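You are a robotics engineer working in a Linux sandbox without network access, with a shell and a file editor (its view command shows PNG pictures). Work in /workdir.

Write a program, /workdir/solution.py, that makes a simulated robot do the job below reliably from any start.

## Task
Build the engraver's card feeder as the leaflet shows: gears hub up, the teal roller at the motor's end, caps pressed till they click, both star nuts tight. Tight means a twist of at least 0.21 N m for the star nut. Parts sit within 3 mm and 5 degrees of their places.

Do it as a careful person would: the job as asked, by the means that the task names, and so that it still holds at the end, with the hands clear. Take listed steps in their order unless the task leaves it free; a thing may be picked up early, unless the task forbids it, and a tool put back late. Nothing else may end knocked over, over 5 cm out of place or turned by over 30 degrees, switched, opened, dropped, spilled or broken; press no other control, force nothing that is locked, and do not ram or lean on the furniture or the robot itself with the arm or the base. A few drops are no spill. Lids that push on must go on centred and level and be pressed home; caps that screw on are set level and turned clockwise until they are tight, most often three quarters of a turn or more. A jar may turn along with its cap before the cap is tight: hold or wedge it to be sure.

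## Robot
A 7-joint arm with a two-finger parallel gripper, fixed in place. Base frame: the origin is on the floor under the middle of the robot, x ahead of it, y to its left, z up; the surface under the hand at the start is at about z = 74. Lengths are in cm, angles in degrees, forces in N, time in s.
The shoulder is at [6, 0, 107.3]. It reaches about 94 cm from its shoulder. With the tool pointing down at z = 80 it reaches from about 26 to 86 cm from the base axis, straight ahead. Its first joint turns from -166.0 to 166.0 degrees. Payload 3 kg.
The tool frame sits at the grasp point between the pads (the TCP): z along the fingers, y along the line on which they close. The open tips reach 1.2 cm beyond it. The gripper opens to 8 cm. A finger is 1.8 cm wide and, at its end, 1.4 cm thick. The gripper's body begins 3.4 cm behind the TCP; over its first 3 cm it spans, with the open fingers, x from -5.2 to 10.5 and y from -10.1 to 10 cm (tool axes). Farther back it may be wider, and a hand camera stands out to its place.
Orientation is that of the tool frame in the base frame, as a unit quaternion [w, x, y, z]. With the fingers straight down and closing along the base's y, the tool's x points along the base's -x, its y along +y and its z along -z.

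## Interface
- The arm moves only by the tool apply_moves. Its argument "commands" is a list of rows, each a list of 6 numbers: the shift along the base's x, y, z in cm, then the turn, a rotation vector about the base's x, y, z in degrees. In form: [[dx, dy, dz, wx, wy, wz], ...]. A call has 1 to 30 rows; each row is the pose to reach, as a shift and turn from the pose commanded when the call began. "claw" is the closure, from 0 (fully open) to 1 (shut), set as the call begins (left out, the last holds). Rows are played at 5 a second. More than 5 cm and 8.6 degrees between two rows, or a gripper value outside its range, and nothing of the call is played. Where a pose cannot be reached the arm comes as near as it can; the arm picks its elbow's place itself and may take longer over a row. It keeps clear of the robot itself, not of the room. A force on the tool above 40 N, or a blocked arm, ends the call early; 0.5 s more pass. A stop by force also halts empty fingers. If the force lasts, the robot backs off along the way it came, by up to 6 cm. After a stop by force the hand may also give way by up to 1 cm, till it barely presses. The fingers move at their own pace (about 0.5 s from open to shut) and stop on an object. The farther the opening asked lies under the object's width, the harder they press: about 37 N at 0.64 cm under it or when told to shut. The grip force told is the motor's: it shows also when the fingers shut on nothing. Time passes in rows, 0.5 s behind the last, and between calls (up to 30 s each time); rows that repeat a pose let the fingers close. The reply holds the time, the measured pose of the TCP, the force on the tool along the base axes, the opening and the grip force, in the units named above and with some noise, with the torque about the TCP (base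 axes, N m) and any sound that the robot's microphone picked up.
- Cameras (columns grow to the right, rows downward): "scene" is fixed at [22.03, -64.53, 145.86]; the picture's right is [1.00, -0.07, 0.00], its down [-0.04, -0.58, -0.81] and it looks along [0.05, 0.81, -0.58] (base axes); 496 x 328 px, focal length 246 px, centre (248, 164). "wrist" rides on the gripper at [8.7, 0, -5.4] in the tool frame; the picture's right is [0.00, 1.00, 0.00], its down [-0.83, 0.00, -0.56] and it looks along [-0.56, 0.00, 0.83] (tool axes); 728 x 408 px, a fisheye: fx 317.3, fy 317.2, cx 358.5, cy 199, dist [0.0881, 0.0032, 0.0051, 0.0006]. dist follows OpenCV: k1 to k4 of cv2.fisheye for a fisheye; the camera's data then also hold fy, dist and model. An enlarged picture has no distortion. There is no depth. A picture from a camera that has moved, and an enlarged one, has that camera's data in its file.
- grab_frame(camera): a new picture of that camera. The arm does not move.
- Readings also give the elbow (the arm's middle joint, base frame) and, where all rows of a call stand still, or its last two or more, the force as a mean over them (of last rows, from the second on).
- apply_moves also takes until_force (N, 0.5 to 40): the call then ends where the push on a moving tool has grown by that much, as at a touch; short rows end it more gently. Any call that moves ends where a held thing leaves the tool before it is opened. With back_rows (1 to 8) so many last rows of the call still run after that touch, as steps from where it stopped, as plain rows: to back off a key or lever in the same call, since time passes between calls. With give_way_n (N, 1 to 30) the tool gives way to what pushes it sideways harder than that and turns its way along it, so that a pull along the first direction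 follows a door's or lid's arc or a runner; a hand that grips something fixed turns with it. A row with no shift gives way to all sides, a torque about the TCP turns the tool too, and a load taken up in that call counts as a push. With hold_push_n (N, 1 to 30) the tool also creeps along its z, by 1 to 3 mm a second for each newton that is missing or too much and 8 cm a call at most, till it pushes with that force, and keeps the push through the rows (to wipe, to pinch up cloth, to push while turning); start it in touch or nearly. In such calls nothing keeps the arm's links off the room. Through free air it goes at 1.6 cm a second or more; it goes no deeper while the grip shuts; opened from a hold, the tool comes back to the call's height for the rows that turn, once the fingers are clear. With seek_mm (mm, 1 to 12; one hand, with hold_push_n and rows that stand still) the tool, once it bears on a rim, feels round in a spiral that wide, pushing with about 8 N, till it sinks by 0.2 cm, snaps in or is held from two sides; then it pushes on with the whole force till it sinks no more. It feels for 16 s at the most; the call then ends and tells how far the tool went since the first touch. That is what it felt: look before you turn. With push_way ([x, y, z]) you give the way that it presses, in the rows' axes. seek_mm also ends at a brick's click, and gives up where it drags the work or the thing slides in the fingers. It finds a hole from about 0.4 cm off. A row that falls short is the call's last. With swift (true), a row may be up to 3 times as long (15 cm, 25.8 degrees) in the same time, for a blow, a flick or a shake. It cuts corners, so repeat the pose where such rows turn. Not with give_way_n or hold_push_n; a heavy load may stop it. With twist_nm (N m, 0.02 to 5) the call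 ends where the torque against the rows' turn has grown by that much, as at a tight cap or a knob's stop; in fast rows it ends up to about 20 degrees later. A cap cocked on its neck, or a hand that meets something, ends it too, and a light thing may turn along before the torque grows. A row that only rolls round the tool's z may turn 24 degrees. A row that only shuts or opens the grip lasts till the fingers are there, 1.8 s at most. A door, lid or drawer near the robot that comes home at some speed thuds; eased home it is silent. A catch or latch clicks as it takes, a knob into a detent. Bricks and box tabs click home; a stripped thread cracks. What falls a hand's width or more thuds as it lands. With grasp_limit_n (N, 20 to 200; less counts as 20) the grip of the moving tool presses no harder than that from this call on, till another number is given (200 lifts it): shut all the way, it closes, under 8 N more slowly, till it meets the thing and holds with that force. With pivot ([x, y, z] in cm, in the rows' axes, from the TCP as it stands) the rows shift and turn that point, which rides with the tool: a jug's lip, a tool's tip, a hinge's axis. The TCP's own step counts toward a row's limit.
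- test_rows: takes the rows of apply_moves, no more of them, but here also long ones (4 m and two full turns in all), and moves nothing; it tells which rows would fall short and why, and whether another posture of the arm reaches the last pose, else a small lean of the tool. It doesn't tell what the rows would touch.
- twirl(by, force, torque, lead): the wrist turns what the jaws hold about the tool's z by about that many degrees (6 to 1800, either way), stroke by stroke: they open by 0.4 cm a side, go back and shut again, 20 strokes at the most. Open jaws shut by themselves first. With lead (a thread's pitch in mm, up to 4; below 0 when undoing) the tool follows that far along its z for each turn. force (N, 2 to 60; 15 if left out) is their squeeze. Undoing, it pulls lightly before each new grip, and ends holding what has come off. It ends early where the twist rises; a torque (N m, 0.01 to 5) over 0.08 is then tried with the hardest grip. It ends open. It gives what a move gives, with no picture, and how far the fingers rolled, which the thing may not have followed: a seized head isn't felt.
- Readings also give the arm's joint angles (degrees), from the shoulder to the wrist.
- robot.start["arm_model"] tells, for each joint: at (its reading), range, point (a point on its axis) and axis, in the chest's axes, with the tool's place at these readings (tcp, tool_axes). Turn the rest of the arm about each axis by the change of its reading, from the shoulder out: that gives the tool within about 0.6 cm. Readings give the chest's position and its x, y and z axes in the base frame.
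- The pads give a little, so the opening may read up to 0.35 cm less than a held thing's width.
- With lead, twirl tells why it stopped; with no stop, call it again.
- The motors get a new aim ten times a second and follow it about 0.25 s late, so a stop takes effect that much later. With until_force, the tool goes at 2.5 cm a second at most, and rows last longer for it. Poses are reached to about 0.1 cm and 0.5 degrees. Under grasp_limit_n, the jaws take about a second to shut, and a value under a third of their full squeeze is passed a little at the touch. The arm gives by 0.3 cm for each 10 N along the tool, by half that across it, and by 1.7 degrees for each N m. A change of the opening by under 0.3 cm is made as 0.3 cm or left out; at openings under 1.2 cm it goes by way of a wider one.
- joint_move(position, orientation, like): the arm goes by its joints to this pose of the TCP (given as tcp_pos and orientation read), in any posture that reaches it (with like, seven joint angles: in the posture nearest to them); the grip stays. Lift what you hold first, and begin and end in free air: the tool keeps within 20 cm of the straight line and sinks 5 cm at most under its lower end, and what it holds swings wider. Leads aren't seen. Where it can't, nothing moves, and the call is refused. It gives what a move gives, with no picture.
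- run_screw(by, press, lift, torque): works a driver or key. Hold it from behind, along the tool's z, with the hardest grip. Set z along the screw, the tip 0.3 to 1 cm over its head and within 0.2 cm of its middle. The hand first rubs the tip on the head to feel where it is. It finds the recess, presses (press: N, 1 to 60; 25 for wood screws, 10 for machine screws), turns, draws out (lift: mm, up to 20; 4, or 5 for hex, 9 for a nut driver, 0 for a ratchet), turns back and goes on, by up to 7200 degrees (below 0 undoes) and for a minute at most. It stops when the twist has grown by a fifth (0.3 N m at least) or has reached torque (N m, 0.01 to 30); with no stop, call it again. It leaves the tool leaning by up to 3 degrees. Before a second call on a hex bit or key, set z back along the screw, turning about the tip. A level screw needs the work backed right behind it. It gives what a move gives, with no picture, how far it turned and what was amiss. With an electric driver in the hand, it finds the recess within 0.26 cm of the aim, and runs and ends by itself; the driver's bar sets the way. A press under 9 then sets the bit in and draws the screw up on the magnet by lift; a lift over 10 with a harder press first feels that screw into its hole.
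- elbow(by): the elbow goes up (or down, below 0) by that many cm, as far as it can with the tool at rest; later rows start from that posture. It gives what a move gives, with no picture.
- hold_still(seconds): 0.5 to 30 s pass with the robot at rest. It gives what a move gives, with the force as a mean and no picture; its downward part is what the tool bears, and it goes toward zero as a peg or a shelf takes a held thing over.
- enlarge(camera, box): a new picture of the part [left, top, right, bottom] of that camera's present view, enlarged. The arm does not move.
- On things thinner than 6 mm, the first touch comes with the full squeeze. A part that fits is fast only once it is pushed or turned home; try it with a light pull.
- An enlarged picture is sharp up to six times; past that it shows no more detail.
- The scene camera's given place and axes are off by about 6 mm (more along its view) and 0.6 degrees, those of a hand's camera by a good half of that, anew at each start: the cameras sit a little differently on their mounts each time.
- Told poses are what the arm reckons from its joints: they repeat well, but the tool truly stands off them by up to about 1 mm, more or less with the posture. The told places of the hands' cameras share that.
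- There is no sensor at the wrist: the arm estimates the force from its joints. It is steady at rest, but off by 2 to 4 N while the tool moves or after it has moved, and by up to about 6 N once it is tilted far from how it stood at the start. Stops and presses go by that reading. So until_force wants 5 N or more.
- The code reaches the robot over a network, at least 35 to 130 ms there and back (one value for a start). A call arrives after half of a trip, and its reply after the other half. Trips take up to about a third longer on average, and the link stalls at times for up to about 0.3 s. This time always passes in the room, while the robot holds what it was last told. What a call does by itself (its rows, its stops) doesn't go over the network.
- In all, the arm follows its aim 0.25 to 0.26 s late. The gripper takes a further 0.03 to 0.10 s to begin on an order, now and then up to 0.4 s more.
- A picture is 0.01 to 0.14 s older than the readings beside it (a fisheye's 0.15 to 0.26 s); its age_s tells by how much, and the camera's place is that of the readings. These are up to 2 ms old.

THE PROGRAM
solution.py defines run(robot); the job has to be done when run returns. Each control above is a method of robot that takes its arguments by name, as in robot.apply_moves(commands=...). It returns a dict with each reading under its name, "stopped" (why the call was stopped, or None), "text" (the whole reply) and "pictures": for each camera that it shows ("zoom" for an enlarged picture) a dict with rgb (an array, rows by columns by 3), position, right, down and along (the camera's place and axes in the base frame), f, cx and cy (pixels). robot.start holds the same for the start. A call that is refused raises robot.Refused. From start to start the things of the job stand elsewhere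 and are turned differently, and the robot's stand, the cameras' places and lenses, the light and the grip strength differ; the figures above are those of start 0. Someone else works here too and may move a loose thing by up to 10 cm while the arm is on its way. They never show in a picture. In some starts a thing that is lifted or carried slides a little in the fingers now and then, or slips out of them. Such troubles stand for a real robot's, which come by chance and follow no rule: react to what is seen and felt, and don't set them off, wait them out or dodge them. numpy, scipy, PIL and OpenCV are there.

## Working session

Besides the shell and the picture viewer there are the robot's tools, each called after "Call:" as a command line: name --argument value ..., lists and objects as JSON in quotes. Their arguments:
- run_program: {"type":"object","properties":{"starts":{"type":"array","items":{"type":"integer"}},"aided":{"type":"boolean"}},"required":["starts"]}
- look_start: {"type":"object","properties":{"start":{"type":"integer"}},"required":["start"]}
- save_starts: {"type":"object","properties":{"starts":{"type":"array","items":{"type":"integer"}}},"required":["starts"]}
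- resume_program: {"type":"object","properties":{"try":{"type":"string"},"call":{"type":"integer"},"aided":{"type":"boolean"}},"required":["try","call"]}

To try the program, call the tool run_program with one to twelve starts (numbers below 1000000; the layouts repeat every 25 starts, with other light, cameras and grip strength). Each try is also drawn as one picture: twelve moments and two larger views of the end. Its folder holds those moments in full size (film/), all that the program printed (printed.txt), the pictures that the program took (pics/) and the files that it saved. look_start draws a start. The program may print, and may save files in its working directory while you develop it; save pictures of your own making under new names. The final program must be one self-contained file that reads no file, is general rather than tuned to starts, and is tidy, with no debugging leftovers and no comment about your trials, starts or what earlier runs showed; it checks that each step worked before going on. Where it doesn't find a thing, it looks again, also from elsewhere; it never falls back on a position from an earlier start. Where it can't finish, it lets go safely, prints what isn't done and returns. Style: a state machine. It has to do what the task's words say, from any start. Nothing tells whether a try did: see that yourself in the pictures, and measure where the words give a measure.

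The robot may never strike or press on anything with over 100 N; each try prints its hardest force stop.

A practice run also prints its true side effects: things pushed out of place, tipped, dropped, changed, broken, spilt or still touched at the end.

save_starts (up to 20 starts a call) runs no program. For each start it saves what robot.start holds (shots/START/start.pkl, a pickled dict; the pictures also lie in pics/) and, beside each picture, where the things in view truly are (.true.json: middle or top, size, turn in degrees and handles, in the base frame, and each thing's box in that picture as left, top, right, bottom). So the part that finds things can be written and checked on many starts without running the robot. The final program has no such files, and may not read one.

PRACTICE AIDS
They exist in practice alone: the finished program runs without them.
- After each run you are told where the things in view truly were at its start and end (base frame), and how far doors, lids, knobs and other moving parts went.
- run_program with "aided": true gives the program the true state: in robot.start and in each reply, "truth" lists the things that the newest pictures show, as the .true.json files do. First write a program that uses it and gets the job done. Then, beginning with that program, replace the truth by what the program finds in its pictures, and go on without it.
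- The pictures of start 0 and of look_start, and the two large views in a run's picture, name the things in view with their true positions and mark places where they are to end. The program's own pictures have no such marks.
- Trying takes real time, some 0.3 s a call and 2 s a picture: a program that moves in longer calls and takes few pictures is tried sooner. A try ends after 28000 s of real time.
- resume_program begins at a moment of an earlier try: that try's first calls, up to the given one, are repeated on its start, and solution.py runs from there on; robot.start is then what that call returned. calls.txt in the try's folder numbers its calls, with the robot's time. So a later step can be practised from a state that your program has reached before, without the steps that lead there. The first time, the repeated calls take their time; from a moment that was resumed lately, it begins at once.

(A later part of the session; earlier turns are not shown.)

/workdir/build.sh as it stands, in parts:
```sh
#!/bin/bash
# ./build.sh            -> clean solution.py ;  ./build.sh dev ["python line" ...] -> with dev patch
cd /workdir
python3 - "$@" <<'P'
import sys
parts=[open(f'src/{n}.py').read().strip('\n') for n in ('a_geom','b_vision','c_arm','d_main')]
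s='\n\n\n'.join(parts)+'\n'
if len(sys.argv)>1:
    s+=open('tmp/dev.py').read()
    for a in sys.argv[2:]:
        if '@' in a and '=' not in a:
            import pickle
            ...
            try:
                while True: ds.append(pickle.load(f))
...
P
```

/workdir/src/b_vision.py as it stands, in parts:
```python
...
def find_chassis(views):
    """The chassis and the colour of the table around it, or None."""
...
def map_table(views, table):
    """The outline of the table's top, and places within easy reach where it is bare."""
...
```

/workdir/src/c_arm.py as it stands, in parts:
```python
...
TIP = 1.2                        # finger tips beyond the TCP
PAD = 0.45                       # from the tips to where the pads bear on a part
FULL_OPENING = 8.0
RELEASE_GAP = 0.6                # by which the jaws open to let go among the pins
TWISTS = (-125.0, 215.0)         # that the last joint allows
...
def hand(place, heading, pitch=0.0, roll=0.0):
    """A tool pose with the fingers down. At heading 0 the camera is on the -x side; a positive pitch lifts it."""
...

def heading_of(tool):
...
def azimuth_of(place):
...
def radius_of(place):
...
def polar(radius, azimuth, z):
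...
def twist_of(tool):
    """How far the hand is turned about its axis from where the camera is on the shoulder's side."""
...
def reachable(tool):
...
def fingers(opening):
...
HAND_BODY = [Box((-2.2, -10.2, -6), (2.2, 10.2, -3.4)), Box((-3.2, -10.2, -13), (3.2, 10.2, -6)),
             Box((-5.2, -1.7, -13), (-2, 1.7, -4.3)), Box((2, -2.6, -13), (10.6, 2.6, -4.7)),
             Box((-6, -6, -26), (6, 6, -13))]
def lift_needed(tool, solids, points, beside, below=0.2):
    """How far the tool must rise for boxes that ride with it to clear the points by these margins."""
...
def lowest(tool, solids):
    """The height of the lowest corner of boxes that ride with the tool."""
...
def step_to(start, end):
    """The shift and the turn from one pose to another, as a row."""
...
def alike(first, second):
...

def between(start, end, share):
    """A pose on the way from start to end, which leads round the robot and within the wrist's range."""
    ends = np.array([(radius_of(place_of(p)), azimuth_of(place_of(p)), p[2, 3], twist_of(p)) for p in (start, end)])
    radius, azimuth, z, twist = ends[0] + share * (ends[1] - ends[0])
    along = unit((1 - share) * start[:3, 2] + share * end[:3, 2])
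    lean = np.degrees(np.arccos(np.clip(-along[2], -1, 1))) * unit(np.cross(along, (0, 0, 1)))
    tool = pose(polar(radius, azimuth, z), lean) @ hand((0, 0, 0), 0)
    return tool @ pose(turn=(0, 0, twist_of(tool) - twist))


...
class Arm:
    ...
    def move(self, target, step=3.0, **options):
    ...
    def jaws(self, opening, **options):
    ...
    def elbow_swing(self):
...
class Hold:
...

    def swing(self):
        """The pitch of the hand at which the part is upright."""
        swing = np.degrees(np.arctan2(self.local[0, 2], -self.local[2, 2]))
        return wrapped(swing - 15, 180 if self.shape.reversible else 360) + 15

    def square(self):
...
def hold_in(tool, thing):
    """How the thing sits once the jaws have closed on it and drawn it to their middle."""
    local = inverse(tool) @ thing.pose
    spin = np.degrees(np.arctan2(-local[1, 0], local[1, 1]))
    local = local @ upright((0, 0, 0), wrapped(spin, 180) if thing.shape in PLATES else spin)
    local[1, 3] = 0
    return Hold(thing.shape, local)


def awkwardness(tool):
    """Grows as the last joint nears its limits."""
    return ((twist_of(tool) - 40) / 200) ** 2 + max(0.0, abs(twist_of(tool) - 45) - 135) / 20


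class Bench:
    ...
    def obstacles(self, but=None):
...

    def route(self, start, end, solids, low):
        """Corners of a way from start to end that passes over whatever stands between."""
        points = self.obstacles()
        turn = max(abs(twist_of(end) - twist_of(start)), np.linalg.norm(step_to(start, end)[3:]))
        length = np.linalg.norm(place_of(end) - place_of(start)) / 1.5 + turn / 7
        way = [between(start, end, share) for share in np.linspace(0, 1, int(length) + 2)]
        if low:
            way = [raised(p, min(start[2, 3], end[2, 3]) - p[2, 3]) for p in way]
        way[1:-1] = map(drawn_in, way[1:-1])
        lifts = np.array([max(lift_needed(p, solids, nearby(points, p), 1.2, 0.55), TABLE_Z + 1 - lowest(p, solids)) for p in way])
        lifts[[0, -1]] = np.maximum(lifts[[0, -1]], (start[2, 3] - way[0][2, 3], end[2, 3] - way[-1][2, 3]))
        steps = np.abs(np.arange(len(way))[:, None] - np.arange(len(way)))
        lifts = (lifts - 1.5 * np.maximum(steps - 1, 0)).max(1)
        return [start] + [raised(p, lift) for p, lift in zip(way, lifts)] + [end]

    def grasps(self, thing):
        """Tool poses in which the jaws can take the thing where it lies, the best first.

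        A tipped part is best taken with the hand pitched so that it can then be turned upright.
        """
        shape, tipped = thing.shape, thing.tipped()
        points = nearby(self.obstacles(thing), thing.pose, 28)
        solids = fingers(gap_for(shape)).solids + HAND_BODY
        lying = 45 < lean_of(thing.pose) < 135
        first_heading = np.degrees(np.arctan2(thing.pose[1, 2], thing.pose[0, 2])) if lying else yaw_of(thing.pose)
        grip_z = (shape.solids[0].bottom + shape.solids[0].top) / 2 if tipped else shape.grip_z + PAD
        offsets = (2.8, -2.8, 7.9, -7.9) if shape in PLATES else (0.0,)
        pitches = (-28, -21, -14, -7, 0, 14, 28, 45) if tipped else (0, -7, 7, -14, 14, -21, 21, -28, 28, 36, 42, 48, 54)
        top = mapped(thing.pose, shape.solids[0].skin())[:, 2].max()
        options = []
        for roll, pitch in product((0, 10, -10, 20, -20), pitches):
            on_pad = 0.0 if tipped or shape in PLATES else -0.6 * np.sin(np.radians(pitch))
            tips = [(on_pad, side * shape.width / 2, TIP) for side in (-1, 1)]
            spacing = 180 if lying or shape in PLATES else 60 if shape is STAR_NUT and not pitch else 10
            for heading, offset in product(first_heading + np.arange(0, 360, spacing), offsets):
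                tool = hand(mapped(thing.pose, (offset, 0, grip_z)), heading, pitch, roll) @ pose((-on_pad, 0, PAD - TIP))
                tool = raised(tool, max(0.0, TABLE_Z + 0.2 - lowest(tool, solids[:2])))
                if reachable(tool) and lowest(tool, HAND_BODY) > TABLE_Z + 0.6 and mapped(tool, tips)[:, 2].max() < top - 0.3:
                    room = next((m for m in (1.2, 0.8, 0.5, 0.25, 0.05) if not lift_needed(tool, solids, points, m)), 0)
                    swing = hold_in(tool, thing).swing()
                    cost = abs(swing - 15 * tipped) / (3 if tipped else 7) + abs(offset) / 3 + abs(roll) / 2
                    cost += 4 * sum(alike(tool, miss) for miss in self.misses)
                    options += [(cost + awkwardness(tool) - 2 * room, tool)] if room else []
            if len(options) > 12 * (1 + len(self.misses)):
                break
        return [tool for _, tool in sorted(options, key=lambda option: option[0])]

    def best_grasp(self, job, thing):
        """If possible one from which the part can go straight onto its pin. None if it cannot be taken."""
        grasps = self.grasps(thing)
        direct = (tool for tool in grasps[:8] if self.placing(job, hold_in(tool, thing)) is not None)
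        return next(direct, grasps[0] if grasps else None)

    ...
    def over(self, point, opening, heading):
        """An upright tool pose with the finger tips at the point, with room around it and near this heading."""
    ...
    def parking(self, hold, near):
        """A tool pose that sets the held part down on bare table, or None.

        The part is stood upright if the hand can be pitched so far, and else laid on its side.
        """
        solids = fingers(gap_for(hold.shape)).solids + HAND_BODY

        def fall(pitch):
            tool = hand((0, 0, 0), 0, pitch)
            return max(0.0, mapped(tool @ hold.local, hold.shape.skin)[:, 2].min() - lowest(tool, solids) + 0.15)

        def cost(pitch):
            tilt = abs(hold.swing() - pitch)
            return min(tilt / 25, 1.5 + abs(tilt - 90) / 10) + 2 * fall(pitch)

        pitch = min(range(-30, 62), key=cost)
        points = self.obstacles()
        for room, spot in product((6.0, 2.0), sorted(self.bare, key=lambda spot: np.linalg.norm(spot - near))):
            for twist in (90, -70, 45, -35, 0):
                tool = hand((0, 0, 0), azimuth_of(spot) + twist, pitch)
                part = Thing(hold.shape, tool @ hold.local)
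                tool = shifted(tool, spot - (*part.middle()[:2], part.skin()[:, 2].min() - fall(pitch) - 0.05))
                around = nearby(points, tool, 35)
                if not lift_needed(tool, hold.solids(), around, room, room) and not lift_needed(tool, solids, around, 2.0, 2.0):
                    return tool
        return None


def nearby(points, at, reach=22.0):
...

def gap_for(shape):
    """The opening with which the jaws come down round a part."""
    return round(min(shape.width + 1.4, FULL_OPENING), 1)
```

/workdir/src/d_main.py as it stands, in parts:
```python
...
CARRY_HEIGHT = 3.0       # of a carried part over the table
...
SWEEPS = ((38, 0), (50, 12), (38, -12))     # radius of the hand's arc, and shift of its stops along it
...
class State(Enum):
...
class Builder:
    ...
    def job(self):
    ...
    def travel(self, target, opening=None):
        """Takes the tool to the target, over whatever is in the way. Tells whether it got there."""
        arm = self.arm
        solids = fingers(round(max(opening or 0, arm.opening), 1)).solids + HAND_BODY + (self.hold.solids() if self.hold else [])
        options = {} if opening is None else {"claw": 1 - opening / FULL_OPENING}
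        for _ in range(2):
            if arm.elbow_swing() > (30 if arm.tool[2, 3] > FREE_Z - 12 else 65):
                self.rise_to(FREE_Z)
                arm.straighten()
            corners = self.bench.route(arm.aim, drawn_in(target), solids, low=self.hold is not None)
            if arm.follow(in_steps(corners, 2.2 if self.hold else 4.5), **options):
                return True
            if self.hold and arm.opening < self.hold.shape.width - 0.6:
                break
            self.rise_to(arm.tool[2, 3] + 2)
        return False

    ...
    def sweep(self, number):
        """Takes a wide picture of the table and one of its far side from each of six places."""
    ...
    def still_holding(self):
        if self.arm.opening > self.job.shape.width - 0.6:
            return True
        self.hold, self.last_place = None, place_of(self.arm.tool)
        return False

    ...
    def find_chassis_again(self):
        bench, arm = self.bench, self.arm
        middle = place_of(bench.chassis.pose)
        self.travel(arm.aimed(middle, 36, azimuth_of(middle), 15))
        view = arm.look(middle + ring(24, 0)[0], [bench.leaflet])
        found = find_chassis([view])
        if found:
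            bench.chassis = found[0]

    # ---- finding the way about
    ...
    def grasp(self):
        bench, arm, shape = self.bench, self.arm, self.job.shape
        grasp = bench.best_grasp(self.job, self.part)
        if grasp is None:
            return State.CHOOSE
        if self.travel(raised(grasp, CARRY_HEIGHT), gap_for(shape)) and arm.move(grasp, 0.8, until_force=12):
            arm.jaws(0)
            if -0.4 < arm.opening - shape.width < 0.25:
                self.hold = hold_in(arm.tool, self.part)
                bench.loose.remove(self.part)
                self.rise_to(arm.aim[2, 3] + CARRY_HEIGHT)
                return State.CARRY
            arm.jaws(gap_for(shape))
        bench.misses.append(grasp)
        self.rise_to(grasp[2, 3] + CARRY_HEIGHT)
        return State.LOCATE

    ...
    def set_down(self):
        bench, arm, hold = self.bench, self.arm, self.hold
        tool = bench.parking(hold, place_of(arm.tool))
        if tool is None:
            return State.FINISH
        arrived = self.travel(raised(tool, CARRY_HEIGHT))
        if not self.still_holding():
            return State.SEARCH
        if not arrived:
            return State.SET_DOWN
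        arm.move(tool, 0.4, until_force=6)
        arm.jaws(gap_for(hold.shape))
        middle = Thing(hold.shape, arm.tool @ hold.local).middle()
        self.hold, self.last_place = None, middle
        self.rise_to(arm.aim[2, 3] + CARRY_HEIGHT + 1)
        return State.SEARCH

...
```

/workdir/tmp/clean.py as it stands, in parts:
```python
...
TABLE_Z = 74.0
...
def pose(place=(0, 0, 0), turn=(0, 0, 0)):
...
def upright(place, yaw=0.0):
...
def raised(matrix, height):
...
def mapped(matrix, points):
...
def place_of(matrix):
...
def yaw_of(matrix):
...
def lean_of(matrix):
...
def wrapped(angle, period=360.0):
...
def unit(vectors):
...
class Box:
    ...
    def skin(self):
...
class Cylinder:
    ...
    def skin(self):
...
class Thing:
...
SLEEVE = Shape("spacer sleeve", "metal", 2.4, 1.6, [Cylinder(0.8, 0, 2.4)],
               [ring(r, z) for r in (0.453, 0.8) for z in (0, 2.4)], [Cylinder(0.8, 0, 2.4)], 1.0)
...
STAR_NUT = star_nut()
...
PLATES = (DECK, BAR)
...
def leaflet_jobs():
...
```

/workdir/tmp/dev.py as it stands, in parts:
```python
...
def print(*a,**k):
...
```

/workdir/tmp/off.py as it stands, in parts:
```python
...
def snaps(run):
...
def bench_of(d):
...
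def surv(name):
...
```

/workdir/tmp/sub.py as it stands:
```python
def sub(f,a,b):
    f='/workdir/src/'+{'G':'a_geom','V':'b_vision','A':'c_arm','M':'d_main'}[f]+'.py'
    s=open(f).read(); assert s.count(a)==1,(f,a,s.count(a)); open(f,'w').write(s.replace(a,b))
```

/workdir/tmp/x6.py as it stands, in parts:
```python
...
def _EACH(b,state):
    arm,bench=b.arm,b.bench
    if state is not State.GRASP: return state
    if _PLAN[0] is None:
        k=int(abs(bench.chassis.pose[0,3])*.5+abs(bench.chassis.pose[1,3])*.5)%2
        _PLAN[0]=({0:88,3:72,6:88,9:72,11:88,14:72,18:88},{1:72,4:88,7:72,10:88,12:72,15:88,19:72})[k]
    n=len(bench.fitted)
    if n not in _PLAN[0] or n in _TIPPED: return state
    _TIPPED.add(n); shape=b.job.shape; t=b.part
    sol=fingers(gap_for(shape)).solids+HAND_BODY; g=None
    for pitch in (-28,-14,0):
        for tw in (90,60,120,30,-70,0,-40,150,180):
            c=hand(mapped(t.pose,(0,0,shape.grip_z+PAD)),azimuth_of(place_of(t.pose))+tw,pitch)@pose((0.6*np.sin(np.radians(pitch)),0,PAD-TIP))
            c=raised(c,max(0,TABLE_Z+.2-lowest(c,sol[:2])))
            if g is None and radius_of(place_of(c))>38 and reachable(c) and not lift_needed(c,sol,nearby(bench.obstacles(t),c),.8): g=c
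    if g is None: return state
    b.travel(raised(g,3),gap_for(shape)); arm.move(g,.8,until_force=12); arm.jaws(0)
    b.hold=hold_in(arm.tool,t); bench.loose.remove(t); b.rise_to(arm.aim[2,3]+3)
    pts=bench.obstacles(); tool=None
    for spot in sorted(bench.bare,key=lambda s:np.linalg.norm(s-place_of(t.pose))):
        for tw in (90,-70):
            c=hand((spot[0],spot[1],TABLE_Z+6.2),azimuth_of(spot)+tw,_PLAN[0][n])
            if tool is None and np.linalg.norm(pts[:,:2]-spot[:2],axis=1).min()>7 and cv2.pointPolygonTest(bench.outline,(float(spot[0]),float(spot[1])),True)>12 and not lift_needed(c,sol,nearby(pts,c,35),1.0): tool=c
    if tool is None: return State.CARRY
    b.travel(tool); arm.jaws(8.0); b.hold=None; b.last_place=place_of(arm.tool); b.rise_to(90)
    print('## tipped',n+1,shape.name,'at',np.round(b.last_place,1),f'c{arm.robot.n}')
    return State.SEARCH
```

```bash
cd /workdir && awk '/^## tipped 15/,/^## END/' runs/029_start16/log.txt | grep -v "apply" | cut -c1-200 | grep -n "small\|SEARCH" | head -14;  awk '/^CHOOSE drive gear at the far/,/^## 3/' runs/029_start16/log.txt | cut -c1-170 | head -80
```

```text
2:SEARCH  c500
3:   v97 small cap 1.00, cap 1.00, cap 0.81
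6:   v98 small cap 0.99
19:## 15 cap c533: CHO LOC SEARCH@500 CHO LOC GRA CAR ALI THR REL CHE PRE CHE
22:   v103 small cap 0.99
36:SEARCH  c561
39:   v108 small 
40:   v109 small 
41:   v110 small 
42:   v111 small 
43:   v112 small cap 1.00 TIPPED 87
44:   v113 small 
45:   v114 small cap 1.00 TIPPED 89
46:   v115 small cap 0.80
CHOOSE drive gear at the far end c97
LOCATE  c97
  c98 t172 apply 11 {'claw': 0.0} -> [66.7, -2.62, 84.24] F[0.3, 1.5, 0.6] w8.01 g0.0 q3 55 q7 -114  
   v28 small drive g 0.85 TIPPED 90
GRASP  c100
  c101 t180 apply 22 {'claw': 0.44} -> [66.4, -2.13, 80.17] F[0.4, -0.2, 0.5] w4.51 g0.1 q3 -4 q7 66  
  c102 t182 apply 4 {'claw': 0.44} -> [66.38, -1.95, 79.35] F[0.3, -0.6, 2.6] w4.51 g0.1 q3 -18 q7 106  
  c103 t185 apply 4 {'until_force': 12} -> [66.28, -1.89, 76.27] F[-0.5, -1.5, 1.6] w4.51 g0.1 q3 -20 q7 108  
  c104 t186 apply 1 {'claw': 1.0} -> [66.27, -1.9, 76.25] F[-0.5, -1.4, 1.6] w3.0 g32.1 q3 -20 q7 108  
  c105 t187 apply 2 {} -> [66.26, -1.9, 79.23] F[0.1, -1.2, 1.2] w3.0 g31.7 q3 -20 q7 105  
CARRY  c105
SET_DOWN  c105
  c106 t190 apply 12 {} -> [64.39, -4.08, 78.78] F[0.9, -0.4, 0.8] w3.0 g32.1 q3 14 q7 6  
  c107 t192 apply 8 {'until_force': 6} -> [64.5, -4.03, 75.81] F[0.2, -0.1, 1.9] w3.0 g32.4 q3 14 q7 6 stopped in row 8: the force on the tool changed by as much as was a
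  c108 t194 apply 1 {'claw': 0.44} -> [64.5, -4.03, 75.81] F[0.3, -0.2, 1.8] w4.48 g0.1 q3 14 q7 6  
  c109 t195 apply 2 {} -> [64.52, -3.99, 79.81] F[0.5, 0.7, 0.5] w4.48 g0.1 q3 14 q7 6  
SEARCH  c109
  c110 t196 apply 2 {} -> [64.56, -4.04, 84.95] F[0.3, 0.9, 0.6] w4.48 g0.1 q3 14 q7 6  
  c111 t198 apply 4 {'claw': 0.0} -> [57.82, -3.59, 98.27] F[-0.4, 0.2, 0.1] w7.98 g0.1 q3 18 q7 2  
   v29 small cap 1.00, red rol 0.99, drive r 0.99, drive r 0.98, star nu 0.97, spacer  0.95, drive g 0.93 TIPPED 180, star nu 0.90
CHOOSE drive gear at the far end c113
LOCATE  c113
  c114 t204 apply 7 {'claw': 0.0} -> [64.45, -4.25, 83.77] F[-0.3, -0.8, 2.0] w7.98 g0.1 q3 37 q7 -62  
   v30 small drive g 0.94 TIPPED 180, star nu 0.93
GRASP  c116
  c117 t208 apply 2 {'claw': 0.44} -> [64.33, -4.29, 78.73] F[0.0, -1.0, 1.3] w4.48 g0.0 q3 32 q7 -56  
  c118 t210 apply 4 {'until_force': 12} -> [64.4, -4.23, 75.69] F[0.7, -0.2, 1.3] w4.48 g0.0 q3 30 q7 -57  
  c119 t211 apply 1 {'claw': 1.0} -> [64.39, -4.23, 75.69] F[0.7, -0.3, 1.3] w2.94 g32.3 q3 30 q7 -57  
  c120 t212 apply 2 {} -> [64.34, -4.21, 78.64] F[-0.1, 0.3, -1.5] w2.94 g31.9 q3 31 q7 -55  
CARRY  c120
SET_DOWN  c120
  c121 t216 apply 12 {} -> [63.92, -4.03, 79.06] F[-0.5, 0.3, 0.0] w2.94 g31.8 q3 -6 q7 -2  
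  c122 t218 apply 8 {'until_force': 6} -> [64.79, -4.1, 76.14] F[0.0, 0.8, 1.7] w2.94 g32.6 q3 -5 q7 -1  
  c123 t219 apply 1 {'claw': 0.44} -> [64.78, -4.1, 76.12] F[0.0, 0.8, 2.1] w4.45 g0.0 q3 -5 q7 -1  
  c124 t220 apply 2 {} -> [64.96, -4.08, 80.08] F[1.4, -0.2, 1.1] w4.45 g0.0 q3 -3 q7 -1  
SEARCH  c124
  c125 t221 apply 2 {} -> [65.01, -4.04, 84.96] F[0.4, 0.4, 1.3] w4.45 g0.2 q3 -3 q7 -1  
  c126 t223 apply 7 {'claw': 0.0} -> [57.63, -3.6, 98.22] F[0.7, -0.9, 0.3] w7.95 g0.0 q3 -4 q7 -0  
   v31 small cap 1.00, red rol 0.99, drive r 0.99, drive r 0.98, star nu 0.97, spacer  0.95, star nu 0.92, drive g 0.91 TIPPED 90
CHOOSE drive gear at the far end c128
LOCATE  c128
  c129 t233 apply 22 {'claw': 0.0} -> [63.87, -4.2, 85.97] F[0.0, -0.2, 0.9] w7.95 g0.0 q3 14 q7 -153  
  c130 t234 apply 3 {'claw': 0.0} -> [64.66, -4.35, 84.24] F[0.5, 0.3, 1.6] w7.95 g0.0 q3 18 q7 -173  
   v32 small drive g 0.97 TIPPED 90
GRASP  c132
  c133 t242 apply 22 {'claw': 0.44} -> [64.04, -4.25, 80.02] F[0.2, -0.5, 1.9] w4.45 g0.0 q3 -1 q7 -44  
  c134 t243 apply 4 {'claw': 0.44} -> [63.91, -4.21, 79.3] F[0.8, 0.0, 1.4] w4.45 g0.0 q3 13 q7 -29  
  c135 t245 apply 4 {'until_force': 12} -> [63.89, -4.25, 76.28] F[0.4, -1.3, 2.2] w4.45 g0.1 q3 14 q7 -29  
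  c136 t246 apply 1 {'claw': 1.0} -> [63.88, -4.24, 76.28] F[0.3, -0.7, 2.1] w2.94 g32.0 q3 14 q7 -29  
  c137 t247 apply 2 {} -> [63.86, -4.24, 79.22] F[0.2, -0.8, 1.3] w2.94 g32.2 q3 12 q7 -29  
CARRY  c137
SET_DOWN  c137
  c138 t249 apply 9 {} -> [64.54, -4.06, 78.84] F[0.9, 0.2, 1.5] w2.94 g32.1 q3 -21 q7 -9  
  c139 t252 apply 8 {'until_force': 6} -> [64.6, -4.04, 75.8] F[-0.5, -1.1, 3.5] w2.94 g32.1 q3 -20 q7 -9  
  c140 t252 apply 1 {'claw': 0.44} -> [64.53, -3.99, 75.68] F[-0.6, -0.6, 2.2] w4.54 g0.0 q3 -20 q7 -9  
  c141 t254 apply 2 {} -> [64.5, -3.98, 79.67] F[-0.1, 0.5, 0.2] w4.54 g0.1 q3 -22 q7 -9  
SEARCH  c141
  c142 t255 apply 2 {} -> [64.52, -3.99, 84.93] F[0.4, 0.0, 0.5] w4.54 g0.0 q3 -23 q7 -9  
  c143 t256 apply 4 {'claw': 0.0} -> [57.83, -3.55, 98.32] F[-0.2, 0.0, 1.2] w8.01 g0.0 q3 -28 q7 -3  
CHOOSE drive gear at the far end c145
LOCATE  c145
  c146 t262 apply 6 {'claw': 0.0} -> [63.91, -4.03, 83.44] F[-1.0, 0.3, 1.9] w8.01 g0.0 q3 -18 q7 -54  
   v34 small drive g 1.00, star nu 0.93
GRASP  c148
  c149 t265 apply 2 {'claw': 0.44} -> [63.89, -3.97, 78.44] F[0.5, -0.5, 1.6] w4.51 g0.0 q3 -15 q7 -56  
  c150 t267 apply 4 {'until_force': 12} -> [63.86, -3.95, 75.49] F[0.1, 0.6, 1.2] w4.51 g0.0 q3 -13 q7 -57  
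  c151 t268 apply 1 {'claw': 1.0} -> [63.85, -3.95, 75.5] F[0.2, 0.7, 1.4] w3.0 g32.6 q3 -13 q7 -57  
  c152 t269 apply 2 {} -> [63.79, -3.97, 78.46] F[0.1, -1.1, 0.1] w3.0 g32.2 q3 -15 q7 -56  
CARRY  c152
  c153 t274 apply 22 {} -> [45.33, 35.51, 84.47] F[-0.8, -1.4, 0.8] w3.0 g31.4 q3 5 q7 -78  
ALIGN  c153
   v35 fit chassis 0.96 [47.60 40.73 74.10] yaw -106.8 lean 0.1 moved [-0.049  0.035  0.099][-0.09  0.1  -0.03]
   v36 held drive gear 0.83 [45.28 35.53 82.96] yaw 123.4 lean 0.4 local [-0.008  0.003  1.488] exp [ 0.012 -0.     1.495]
THREAD  c156
  c157 t277 apply 1 {} -> [45.32, 35.61, 84.45] F[0.6, -0.9, 0.2] w3.0 g31.9 q3 5 q7 -78  
  c158 t278 apply 2 {'until_force': 12} -> [45.29, 35.55, 82.87] F[0.3, -0.4, 2.3] w3.0 g32.1 q3 5 q7 -78  
  c159 t280 apply 6 {'until_force': 8} -> [45.31, 35.55, 82.09] F[-0.1, -0.6, 1.5] w3.0 g31.7 q3 5 q7 -78  
  c160 t282 apply 8 {'until_force': 8} -> [45.33, 35.59, 79.01] F[0.6, -0.5, 1.5] w3.0 g31.4 q3 3 q7 -79  
RELEASE  c160
  c161 t284 apply 1 {'claw': 0.54} -> [45.32, 35.59, 79.01] F[0.5, -0.5, 1.6] w3.7 g0.2 q3 3 q7 -79  
```

```bash
cd /workdir && cp -r src tmp/src_v4 && cd tmp && cat > e1.py <<'E'
from sub import sub
sub('A','''    def swing(self):
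        """The pitch of the hand at which the part is upright."""
        swing = np.degrees(np.arctan2(self.local[0, 2], -self.local[2, 2]))
        return wrapped(swing - 15, 180 if self.shape.reversible else 360) + 15
''','''    def endwise(self):
        """Whether the jaws are on the part's two ends."""
        return abs(self.local[1, 2]) > 0.7

    def width(self):
        return self.shape.height if self.endwise() else self.shape.width

    def gap(self):
        """The opening with which the jaws come down round the part."""
        return round(min(self.width() + 1.4, FULL_OPENING), 1)

    def swing(self):
        """The pitch of the hand at which the part is upright, if there is one."""
        swing = 0.0 if self.endwise() else np.degrees(np.arctan2(self.local[0, 2], -self.local[2, 2]))
        return wrapped(swing - 15, 180 if self.shape.reversible else 360) + 15
''')
sub('A','''    local[1, 3] = 0
''','''    local[1, 3] = -local[1, 2] * thing.shape.height / 2
''')
sub('A','''

def gap_for(shape):
    """The opening with which the jaws come down round a part."""
    return round(min(shape.width + 1.4, FULL_OPENING), 1)''','')
s=open('/workdir/src/c_arm.py').read()
i=s.index('    def grasps(self, thing):'); j=s.index('    def best_grasp')
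s=s[:i]+'''    def grasps(self, thing):
        """Tool poses in which the jaws can take the thing where it lies, the best first.

        A tipped part is best taken with the hand pitched so that it can then be turned upright.
        One that has rolled against something is taken by its ends, to be moved into the open.
        """
        shape, tipped = thing.shape, thing.tipped()
        points = nearby(self.obstacles(thing), thing.pose, 28)
        pitches = (-28, -21, -14, -7, 0, 14, 28, 45) if tipped else (0, -7, 7, -14, 14, -21, 21, -28, 28, 36, 42, 48, 54)
        options = []
        for roll, pitch in product((0, 10, -10, 20, -20), pitches):
            for tool, offset in grasp_poses(thing, pitch, roll):
                hold = hold_in(tool, thing)
                solids = fingers(hold.gap()).solids + HAND_BODY
                room = next((m for m in (1.2, 0.8, 0.5, 0.25, 0.05) if not lift_needed(tool, solids, points, m)), 0)
                cost = 22 + abs(pitch) / 7 if hold.endwise() else abs(hold.swing() - 15 * tipped) / (3 if tipped else 7)
                cost += abs(offset) / 3 + abs(roll) / 2 + 4 * sum(alike(tool, miss) for miss in self.misses)
                options += [(cost + awkwardness(tool) - 2 * room, tool)] if room else []
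            if len(options) > 12 * (1 + len(self.misses)):
                break
        return [tool for _, tool in sorted(options, key=lambda option: option[0])]

'''+s[j:]
i=s.index('def awkwardness(tool):')
s=s[:i]+'''def grasp_poses(thing, pitch, roll):
    """Tool poses with this lean that put the pads on the thing, and how far off its middle they are."""
    shape, body = thing.shape, thing.shape.solids[0]
    first_heading, offsets, on_pad = yaw_of(thing.pose), (0.0,), 0.0
    if shape in PLATES:
        spacing, offsets = 180, (2.8, -2.8, 7.9, -7.9)
    elif 45 < lean_of(thing.pose) < 135:
        first_heading = np.degrees(np.arctan2(thing.pose[1, 2], thing.pose[0, 2]))
        spacing, offsets = 90, (0.0, 0.3, -0.3, 0.6, -0.6)
    else:
        spacing = 60 if shape is STAR_NUT and not pitch else 10
        on_pad = 0.0 if thing.tipped() else -0.6 * np.sin(np.radians(pitch))
    middle = mapped(thing.pose, (0, 0, (body.bottom + body.top) / 2 if thing.tipped() else shape.grip_z + PAD))
    top = mapped(thing.pose, body.skin())[:, 2].max()
    tips = [(on_pad, side * shape.width / 2, TIP) for side in (-1, 1)]
    for heading, offset in product(first_heading + np.arange(0, 360, spacing), offsets):
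        tool = upright(middle, heading) @ hand((offset, 0, 0), 0, pitch, roll) @ pose((-on_pad, 0, PAD - TIP))
        tool = raised(tool, max(0.0, TABLE_Z + 0.2 - lowest(tool, fingers(shape.width + APPROACH_GAP).solids[:2])))
        if reachable(tool) and lowest(tool, HAND_BODY) > TABLE_Z + 0.6 and mapped(tool, tips)[:, 2].max() < top - 0.3:
            yield tool, offset


'''+s[i:]
open('/workdir/src/c_arm.py','w').write(s)
sub('A','''        shape, tipped = thing.shape, thing.tipped()
        points = nearby(self.obstacles(thing)''','''        tipped = thing.tipped()
        points = nearby(self.obstacles(thing)''')
sub('A','return round(min(self.width() + 1.4, FULL_OPENING), 1)','return self.width() + APPROACH_GAP')
sub('A','RELEASE_GAP = 0.6 ','APPROACH_GAP = 1.4               # by which the jaws are wider than a part that they come down round\nRELEASE_GAP = 0.6 ')
sub('A','''        """The opening with which the jaws come down round the part."""
''','')
sub('A','fingers(gap_for(hold.shape))','fingers(hold.gap())')
sub('A','''def between(start, end, share):
    """A pose on the way from start to end, which leads round the robot and within the wrist's range."""
    ends = np.array([(radius_of(place_of(p)), azimuth_of(place_of(p)), p[2, 3], twist_of(p)) for p in (start, end)])
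    radius, azimuth, z, twist = ends[0] + share * (ends[1] - ends[0])
    along = unit((1 - share) * start[:3, 2] + share * end[:3, 2])
    lean = np.degrees(np.arccos(np.clip(-along[2], -1, 1))) * unit(np.cross(along, (0, 0, 1)))
    tool = pose(polar(radius, azimuth, z), lean) @ hand((0, 0, 0), 0)
    return tool @ pose(turn=(0, 0, twist_of(tool) - twist))
''','''def between(start, end):
    """Poses on the way from start to end, which leads round the robot and within the wrist's range."""
    ends = np.array([(radius_of(place_of(p)), azimuth_of(place_of(p)), p[2, 3], twist_of(p)) for p in (start, end)])
    step = step_to(start, end)
    length = np.linalg.norm(step[:3]) / 1.5 + max(np.ptp(ends[:, 3]), np.linalg.norm(step[3:])) / 7
    for share in np.linspace(0, 1, int(length) + 2):
        radius, azimuth, z, twist = ends[0] + share * (ends[1] - ends[0])
        along = unit((1 - share) * start[:3, 2] + share * end[:3, 2])
        lean = np.degrees(np.arccos(np.clip(-along[2], -1, 1))) * unit(np.cross(along, (0, 0, 1)))
        tool = pose(polar(radius, azimuth, z), lean) @ hand((0, 0, 0), 0)
        yield tool @ pose(turn=(0, 0, twist_of(tool) - twist))
''')
sub('A','''    def route(self, start, end, solids, low):
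        """Corners of a way from start to end that passes over whatever stands between."""
        points = self.obstacles()
        turn = max(abs(twist_of(end) - twist_of(start)), np.linalg.norm(step_to(start, end)[3:]))
        length = np.linalg.norm(place_of(end) - place_of(start)) / 1.5 + turn / 7
        way = [between(start, end, share) for share in np.linspace(0, 1, int(length) + 2)]
''','''    def route(self, start, end, solids, low, level):
        """Corners of a way from start to end that passes over whatever stands between.

        Between very different leans, or if so told, the hand is levelled, which keeps the wrist from flipping.
        """
        points = self.obstacles()
        level = level or start[:3, 2] @ end[:3, 2] < np.cos(np.radians(35))
        stops = [start] + [hand(place_of(p), heading_of(p)) for p in (start, end) if level] + [end]
        way = [p for first, second in zip(stops, stops[1:]) for p in between(first, second)]
''')
sub('M','''        for _ in range(2):
            if arm.elbow_swing()''','''        for retry in (False, True):
            if arm.elbow_swing()''')
sub('M','solids, low=self.hold is not None)','solids, low=self.hold is not None, level=retry)')
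sub('M','if self.hold and arm.opening < self.hold.shape.width - 0.6:','if self.hold and arm.opening < self.hold.width() - 0.6:')
sub('M','if self.arm.opening > self.job.shape.width - 0.6:','if self.arm.opening > self.hold.width() - 0.6:')
sub('M','''        bench, arm, shape = self.bench, self.arm, self.job.shape
        grasp = bench.best_grasp(self.job, self.part)
        if grasp is None:
            return State.CHOOSE
        if self.travel(raised(grasp, CARRY_HEIGHT), gap_for(shape)) and arm.move(grasp, 0.8, until_force=12):
            arm.jaws(0)
            if -0.4 < arm.opening - shape.width < 0.25:''','''        bench, arm = self.bench, self.arm
        grasp = bench.best_grasp(self.job, self.part)
        if grasp is None:
            return State.CHOOSE
        planned = hold_in(grasp, self.part)
        if self.travel(raised(grasp, CARRY_HEIGHT), planned.gap()) and arm.move(grasp, 0.8, until_force=12):
            arm.jaws(0)
            if -0.4 < arm.opening - planned.width() < 0.25:''')
sub('M','arm.jaws(gap_for(shape))','arm.jaws(planned.gap())')
sub('M','arm.jaws(gap_for(hold.shape))','arm.jaws(hold.gap())')
E
python3 e1.py; sed -i 's/gap_for(shape)/(shape.width+1.4)/g' x5.py x6.py; grep -n gap_for ../src/* *.py | grep -v clean | head
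cat > t9.py <<'E'
from off import *
for run,call in (('029_start15',334),('029_start18',333),('029_start16',None)):
    ds=snaps(run); d=[d for d in ds if d['call']==call and d['state']=='CHOOSE'][0] if call else [d for d in ds if d['state']=='CHOOSE'][-1]
    b=bench_of(d); job=leaflet_jobs()[d['done']]
    for t in b.loose:
        if t.shape is job.shape:
            t0=time.time(); g=b.grasps(t); print(run,d['call'],t.shape.name,np.round(t.middle(),2),round(lean_of(t.pose)),len(g),round(time.time()-t0,1))
            for x in g[:3]: h=hold_in(x,t); print('   ',h.endwise(),round(twist_of(x)),round(180-lean_of(x)),np.round(mapped(h.local,(0,0,t.shape.height/2)),2))
            if g: p=b.parking(hold_in(g[0],t),place_of(g[0])); print('  park',np.round(place_of(p),1),round(180-lean_of(p)))
    print([ (d['call'],d['state']) for d in ds if d['state']=='CHOOSE' and d['done']==ds[-1]['done']][:3])
E
python3 t9.py
```

```text
../src/d_main.py:339:            grasp = bench.over(mapped(self.part.pose, (0, 0, STAR_NUT.grip_z)), gap_for(STAR_NUT), heading_of(arm.tool))
../src/d_main.py:340:            self.travel(raised(grasp, 2), gap_for(STAR_NUT))
e1.py:27:def gap_for(shape):
e1.py:87:sub('A','fingers(gap_for(hold.shape))','fingers(hold.gap())')
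e1.py:134:        if self.travel(raised(grasp, CARRY_HEIGHT), gap_for(shape)) and arm.move(grasp, 0.8, until_force=12):
e1.py:144:sub('M','arm.jaws(gap_for(shape))','arm.jaws(planned.gap())')
e1.py:145:sub('M','arm.jaws(gap_for(hold.shape))','arm.jaws(hold.gap())')
029_start15 334 spacer sleeve [48.01 21.96 74.81] 88 20 0.4
    True 144 21 [0.05 0.   0.89]
    True 145 21 [-0.23  0.    0.99]
    True -55 21 [0.61 0.   0.67]
  park [52.  14.1 75.8] 0
[(308, 'CHOOSE'), (334, 'CHOOSE'), (359, 'CHOOSE')]
029_start18 333 spacer sleeve [26.43 36.37 74.79] 90 13 2.5
    True -27 7 [-0.6   0.    0.82]
    True -27 7 [-0.3   0.    0.79]
    True -31 14 [-0.56  0.    0.97]
  park [37.4 31.6 75.7] 0
[(319, 'CHOOSE'), (333, 'CHOOSE'), (358, 'CHOOSE')]
029_start16 1067 cap [54.35 38.21 74.68] 91 13 9.9
    False -40 14 [0.64 0.   1.09]
    False -35 17 [0.52 0.   1.54]
    False -38 28 [0.45 0.   1.39]
  park [61.2 32.9 75.6] 15
[(561, 'CHOOSE'), (588, 'CHOOSE'), (614, 'CHOOSE')]
```

```bash
cd /workdir && awk '/^## tipped 12/,/^## 12/' runs/029_start16/log.txt | cut -c1-150 | head -42 | grep -v "^CHO\|^LOC\|^CAR"; grep -A3 "^## tipped" runs/029_start1[5678]/log.txt | grep small | cut -c1-170
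```

```text
## tipped 12 teal roller at [67.  -4.  80.2] c393
SEARCH  c393
  c394 t670 apply 15 {'claw': 0.0} -> [60.88, -3.59, 98.38] F[0.8, -0.2, 0.5] w8.01 g0.0 q3 -15 q7 -3  
   v79 small cap 1.00, star nu 0.99, red rol 0.99, star nu 0.98, teal ro 0.94 TIPPED 90
  c397 t676 apply 11 {'claw': 0.0} -> [51.52, 10.15, 83.63] F[1.1, -1.1, 0.2] w8.01 g0.0 q3 8 q7 -124  
   v80 small teal ro 0.94 TIPPED 90
GRASP  c399
  c400 t679 apply 2 {'claw': 0.57} -> [51.56, 10.13, 78.71] F[1.5, -0.3, 0.2] w3.36 g0.1 q3 9 q7 -138  
  c401 t681 apply 4 {'until_force': 12} -> [51.53, 10.11, 75.7] F[0.5, -1.2, 1.4] w3.36 g0.1 q3 9 q7 -145  
  c402 t682 apply 1 {'claw': 1.0} -> [51.53, 10.11, 75.68] F[0.6, -0.3, 1.6] w1.9 g31.8 q3 9 q7 -143  
  c403 t683 apply 2 {} -> [51.53, 10.06, 78.7] F[0.0, -0.6, -1.0] w1.9 g31.3 q3 9 q7 -136  
SET_DOWN  c403
  c404 t686 apply 13 {} -> [54.82, 11.62, 78.77] F[0.5, -1.8, 3.0] w1.9 g32.4 q3 -61 q7 -78  
  c405 t689 apply 8 {'until_force': 6} -> [54.31, 10.93, 76.91] F[0.1, 0.7, 1.7] w1.9 g31.7 q3 -59 q7 -78 stopped in row 8: the arm was blocked (forea
  c406 t690 apply 1 {'claw': 0.57} -> [54.33, 10.93, 76.91] F[0.0, 0.5, 2.0] w3.42 g0.0 q3 -59 q7 -78  {'hardest press of base, trunk or arm so far': 
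  c407 t692 apply 2 {} -> [54.33, 10.89, 80.93] F[1.2, -1.5, 0.8] w3.42 g0.0 q3 -64 q7 -79  {'hardest press of base, trunk or arm so far': '45 N'}
SEARCH  c407
  c408 t692 apply 2 {} -> [54.29, 10.98, 84.9] F[0.4, -1.7, 1.3] w3.42 g0.1 q3 -69 q7 -82  {'hardest press of base, trunk or arm so far': '45 N'}
  c409 t695 apply 8 {} -> [54.32, 10.99, 108.0] F[0.1, -0.4, 1.1] w3.42 g0.0 q3 -98 q7 -94  {'hardest press of base, trunk or arm so far': '45 N'}
  c410 t699 joint 0 {'position': [54.32, 10.99, 108.0], 'orientation': [0.269, 0.702, -0.564, 0.341], 'like': [12.81349087071725, 56.6, 0.0, 128.1, 0.
  c411 t703 apply 14 {'claw': 0.0} -> [48.46, 8.92, 98.4] F[1.2, 0.4, 1.4] w8.01 g0.1 q3 -1 q7 -0  {'hardest press of base, trunk or arm so far': '45 
   v81 small cap 1.00, red rol 0.99, red rol 0.99, star nu 0.98, teal ro 0.93 TIPPED 90
  c414 t709 apply 13 {'claw': 0.0} -> [54.27, 12.01, 83.74] F[0.5, -0.2, 1.8] w8.01 g0.0 q3 5 q7 -131  {'hardest press of base, trunk or arm so far': 
   v82 small teal ro 0.99 TIPPED 90
GRASP  c416
  c417 t712 apply 2 {'claw': 0.57} -> [54.24, 12.0, 78.72] F[0.8, -0.4, 0.5] w3.39 g0.1 q3 5 q7 -136  {'hardest press of base, trunk or arm so far': '
  c418 t714 apply 4 {'until_force': 12} -> [54.19, 12.0, 75.67] F[1.5, -0.5, 0.7] w3.39 g0.1 q3 6 q7 -140  {'hardest press of base, trunk or arm so fa
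  c419 t715 apply 1 {'claw': 1.0} -> [54.19, 12.0, 75.66] F[1.5, -0.6, 0.7] w1.93 g31.3 q3 6 q7 -140  {'hardest press of base, trunk or arm so far': '
  c420 t716 apply 2 {} -> [54.15, 12.0, 78.63] F[1.3, -0.1, -0.6] w1.93 g32.1 q3 5 q7 -136  {'hardest press of base, trunk or arm so far': '45 N'}
SET_DOWN  c420
  c421 t719 apply 11 {} -> [54.93, 11.6, 78.76] F[0.3, -1.2, 2.9] w1.93 g31.5 q3 -52 q7 -57  {'hardest press of base, trunk or arm so far': '45 N'}
  c422 t721 apply 8 {'until_force': 6} -> [54.9, 11.56, 75.67] F[1.2, -2.6, 4.0] w1.93 g32.1 q3 -49 q7 -56  {'hardest press of base, trunk or arm so f
  c423 t722 apply 1 {'claw': 0.57} -> [54.9, 11.57, 75.68] F[0.3, -1.9, 3.7] w3.42 g0.0 q3 -49 q7 -55  {'hardest press of base, trunk or arm so far': 
  c424 t723 apply 2 {} -> [54.84, 11.49, 79.68] F[0.6, -0.6, 0.8] w3.42 g0.0 q3 -53 q7 -57  {'hardest press of base, trunk or arm so far': '45 N'}
SEARCH  c424
  c425 t724 apply 2 {} -> [54.84, 11.52, 84.97] F[0.6, -0.9, 1.9] w3.42 g0.1 q3 -60 q7 -59  {'hardest press of base, trunk or arm so far': '45 N'}
runs/029_start15/log.txt-   v33 small idler g 0.98, spacer  0.88
runs/029_start15/log.txt-   v49 small drive r 0.99, drive r 0.99, drive r 0.98, red rol 0.96, drive r 0.76 TIPPED 86
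runs/029_start15/log.txt-   v63 small red rol 1.00, cap 1.00, cap 1.00, cap 1.00, red rol 0.99, teal ro 0.99, star nu 0.98, spacer  0.83 TIPPED 90
runs/029_start16/log.txt-   v19 small cap 1.00, star nu 0.99, red rol 0.99, drive r 0.99, star nu 0.98, drive r 0.97, spacer  0.94, drive g 0.89 TIPPED 90
runs/029_start16/log.txt-   v39 small idler g 1.00, idler g 0.95
runs/029_start16/log.txt-   v53 small drive r 0.99, spacer  0.95
runs/029_start16/log.txt-   v67 small spacer  0.81 TIPPED 93, spacer  0.73 TIPPED 91, spacer  0.72 TIPPED 92, spacer  0.63 TIPPED 89
runs/029_start16/log.txt-   v79 small cap 1.00, star nu 0.99, red rol 0.99, star nu 0.98, teal ro 0.94 TIPPED 90
runs/029_start16/log.txt-   v97 small cap 1.00, cap 1.00, cap 0.81
runs/029_start17/log.txt-   v23 small drive g 1.00, drive g 1.00, idler g 1.00, idler g 1.00
runs/029_start17/log.txt-   v37 small idler g 0.98 TIPPED 180
runs/029_start18/log.txt-   v25 small drive g 1.00, drive g 1.00, idler g 1.00, idler g 1.00
runs/029_start18/log.txt-   v39 small idler g 1.00
runs/029_start18/log.txt-   v70 small cap 1.00, cap 1.00, star nu 0.99, red rol 0.99, teal ro 0.99, red rol 0.99, spacer  0.85 TIPPED 90
```

```bash
cd /workdir && grep -h "c405 \|c406 " runs/029_start16/log.txt | cut -c100-400; grep -n "^405\|^ *405" runs/029_start16/calls.txt | cut -c1-400; grep -l "hardest press" runs/*/log.txt; cd tmp && cat > e2.py <<'E'
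from sub import sub
sub('M','''            grasp = bench.over(mapped(self.part.pose, (0, 0, STAR_NUT.grip_z)), gap_for(STAR_NUT), heading_of(arm.tool))
            self.travel(raised(grasp, 2), gap_for(STAR_NUT))''','''            gap = STAR_NUT.width + APPROACH_GAP
            grasp = bench.over(mapped(self.part.pose, (0, 0, STAR_NUT.grip_z)), gap, heading_of(arm.tool))
            self.travel(raised(grasp, 2), gap)''')
sub('A','for twist in (90, -70, 45, -35, 0):','for twist in (0, 20, -20, 40, -40):')
sub('A','''                around = nearby(points, tool, 35)
                if not lift_needed(tool, hold.solids(), around, room, room) and not lift_needed(tool, solids, around, 2.0, 2.0):
                    return tool''','''                around = nearby(points, tool, 35)
                if reachable(tool) and not (lift_needed(tool, hold.solids(), around, room, room)
                                            or lift_needed(tool, solids, around, 2.0, 2.0)):
                    return tool''')
sub('A','''        The part is stood upright if the hand can be pitched so far, and else laid on its side.
''','''        The part is stood upright if the hand can be pitched so far, and else laid on its side.
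        The hand leans away from the robot for this, which keeps the forearm high over the table.
''')
sub('V','if 44 < radius_of(spot) < 64]','if 36 < radius_of(spot) < 64]')
sub('M','''        if self.last_place is None:
            self.sweep(self.visits[State.SEARCH])
''','''        if self.last_place is None:
            self.sweeps += 1
            if self.sweeps > 2 * len(SWEEPS):
                print(f"Giving up: no {shape.name} is to be found where the hand can take it.")
                return State.FINISH
            self.sweep(self.sweeps)
''')
sub('M','''        self.visits = Counter()                  # to each state, since the last part was fitted
''','''        self.visits = Counter()                  # to each state, since the last part was fitted
        self.sweeps = 0                          # in search of the part in work
''')
sub('M','''        self.visits.clear()
''','''        self.visits, self.sweeps = Counter(), 0
''')
E
python3 e2.py; cat > t10.py <<'E'
from off import *
import os
for f in sorted(glob.glob('/workdir/surv/*.pkl'))[:30]:
    n=os.path.basename(f)[:-4]; V=surv(n)
    r=find_chassis(V[::2]) if len(V)==12 else None
    if not r: continue
    o,b=map_table(V,r[1]); R=np.array([radius_of(s) for s in b]); edge=np.array([cv2.pointPolygonTest(o,(float(s[0]),float(s[1])),True) for s in b])
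    print(n,len(b),'r<55:',(R<55).sum(),'and 8 from edge',((R<55)&(edge>8)).sum(),end=' | ')
E
timeout 500 python3 t10.py
```

```text
q7 -78 stopped in row 8: the arm was blocked (forearm on something outside);  {'the forearm leant on something, up to 45 N': '', 'hardest press of base, trunk or arm so far': '45 N'}
78  {'hardest press of base, trunk or arm so far': '45 N'}
405:405 689.3 s apply_moves
runs/029_start16/log.txt
```

```bash
cd /workdir && ls surv | tr '\n' ' '; cd tmp; cat > t10.py <<'E'
from off import *
import os
for run in sorted(glob.glob('/workdir/runs/02[679]_*')):
    run=os.path.basename(run)
    try: d=[d for d in snaps(run) if d['state']=='CHOOSE'][0]
    except Exception as e: continue
    b=bench_of(d); R=np.array([radius_of(s) for s in b.bare])
    t=Thing(SLEEVE,upright((50,20,74))@pose((0,0,.8),(0,90,0))); h=hold_in(hand(t.middle()+(0,0,.7),0,-28),t)
    t0=time.time(); p=b.parking(h,np.array([60,20,74.]))
    print(run[4:],len(R),(R<54).sum(),None if p is None else (round(radius_of(place_of(p))),round(twist_of(p)),round(180-lean_of(p))),round(time.time()-t0,1),end=' | ')
E
python3 t10.py
```

```text
10_0.pkl 10_1.pkl 10_2.pkl 12_0.pkl 19_0.pkl 19_1.pkl 1_0.pkl 1_1.pkl 1_2.pkl 22_0.pkl 2_0.pkl 4_0.pkl 5_0.pkl 6_0.pkl 6_1.pkl 6_2.pkl 7_0.pkl 8_0.pkl 9_0.pkl n31_0.pkl n34_0.pkl n39_0.pkl n42_0.pkl n46_0.pkl n47_0.pkl n48_0.pkl n49_0.pkl n52_0.pkl n57_0.pkl start31 104 42 (54, -18, 52) 0.1 | start34 135 63 (55, 0, 52) 0.4 | start39 100 51 (56, 0, 52) 0.0 | start42 104 54 (49, -33, 52) 0.4 | start46 107 29 (60, -19, 52) 0.2 | start47 112 50 (57, -18, 52) 0.0 | start48 156 65 (54, 0, 52) 0.4 | start49 106 47 (57, 0, 52) 0.3 | start52 92 32 (59, -35, 52) 0.4 | start57 119 60 (56, -35, 52) 0.4 | start26 98 36 (52, -18, 52) 0.1 | start27 92 31 (59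, -35, 52) 0.4 | start29 85 38 (57, -35, 52) 0.2 | start31 103 42 (54, -18, 52) 0.1 | start34 135 63 (55, 0, 52) 0.4 | start35 94 34 (54, 18, 52) 0.4 | start36 92 35 (55, 18, 52) 0.3 | start38 97 42 (63, 36, 52) 0.2 | start39 100 51 (56, 0, 52) 0.0 | start40 128 60 (51, -33, 52) 0.3 | start53 103 46 (57, -18, 52) 0.3 | start57 121 61 (56, -35, 52) 0.4 | start15 108 51 (50, -33, 52) 0.4 | start16 61 26 (56, -35, 52) 0.1 | start17 92 43 (54, -18, 52) 0.2 | start18 93 38 (57, -35, 52) 0.0 | 
```

```bash
cd /workdir && ./build.sh dev tmp/x6.py
```

```text
(no output)
```

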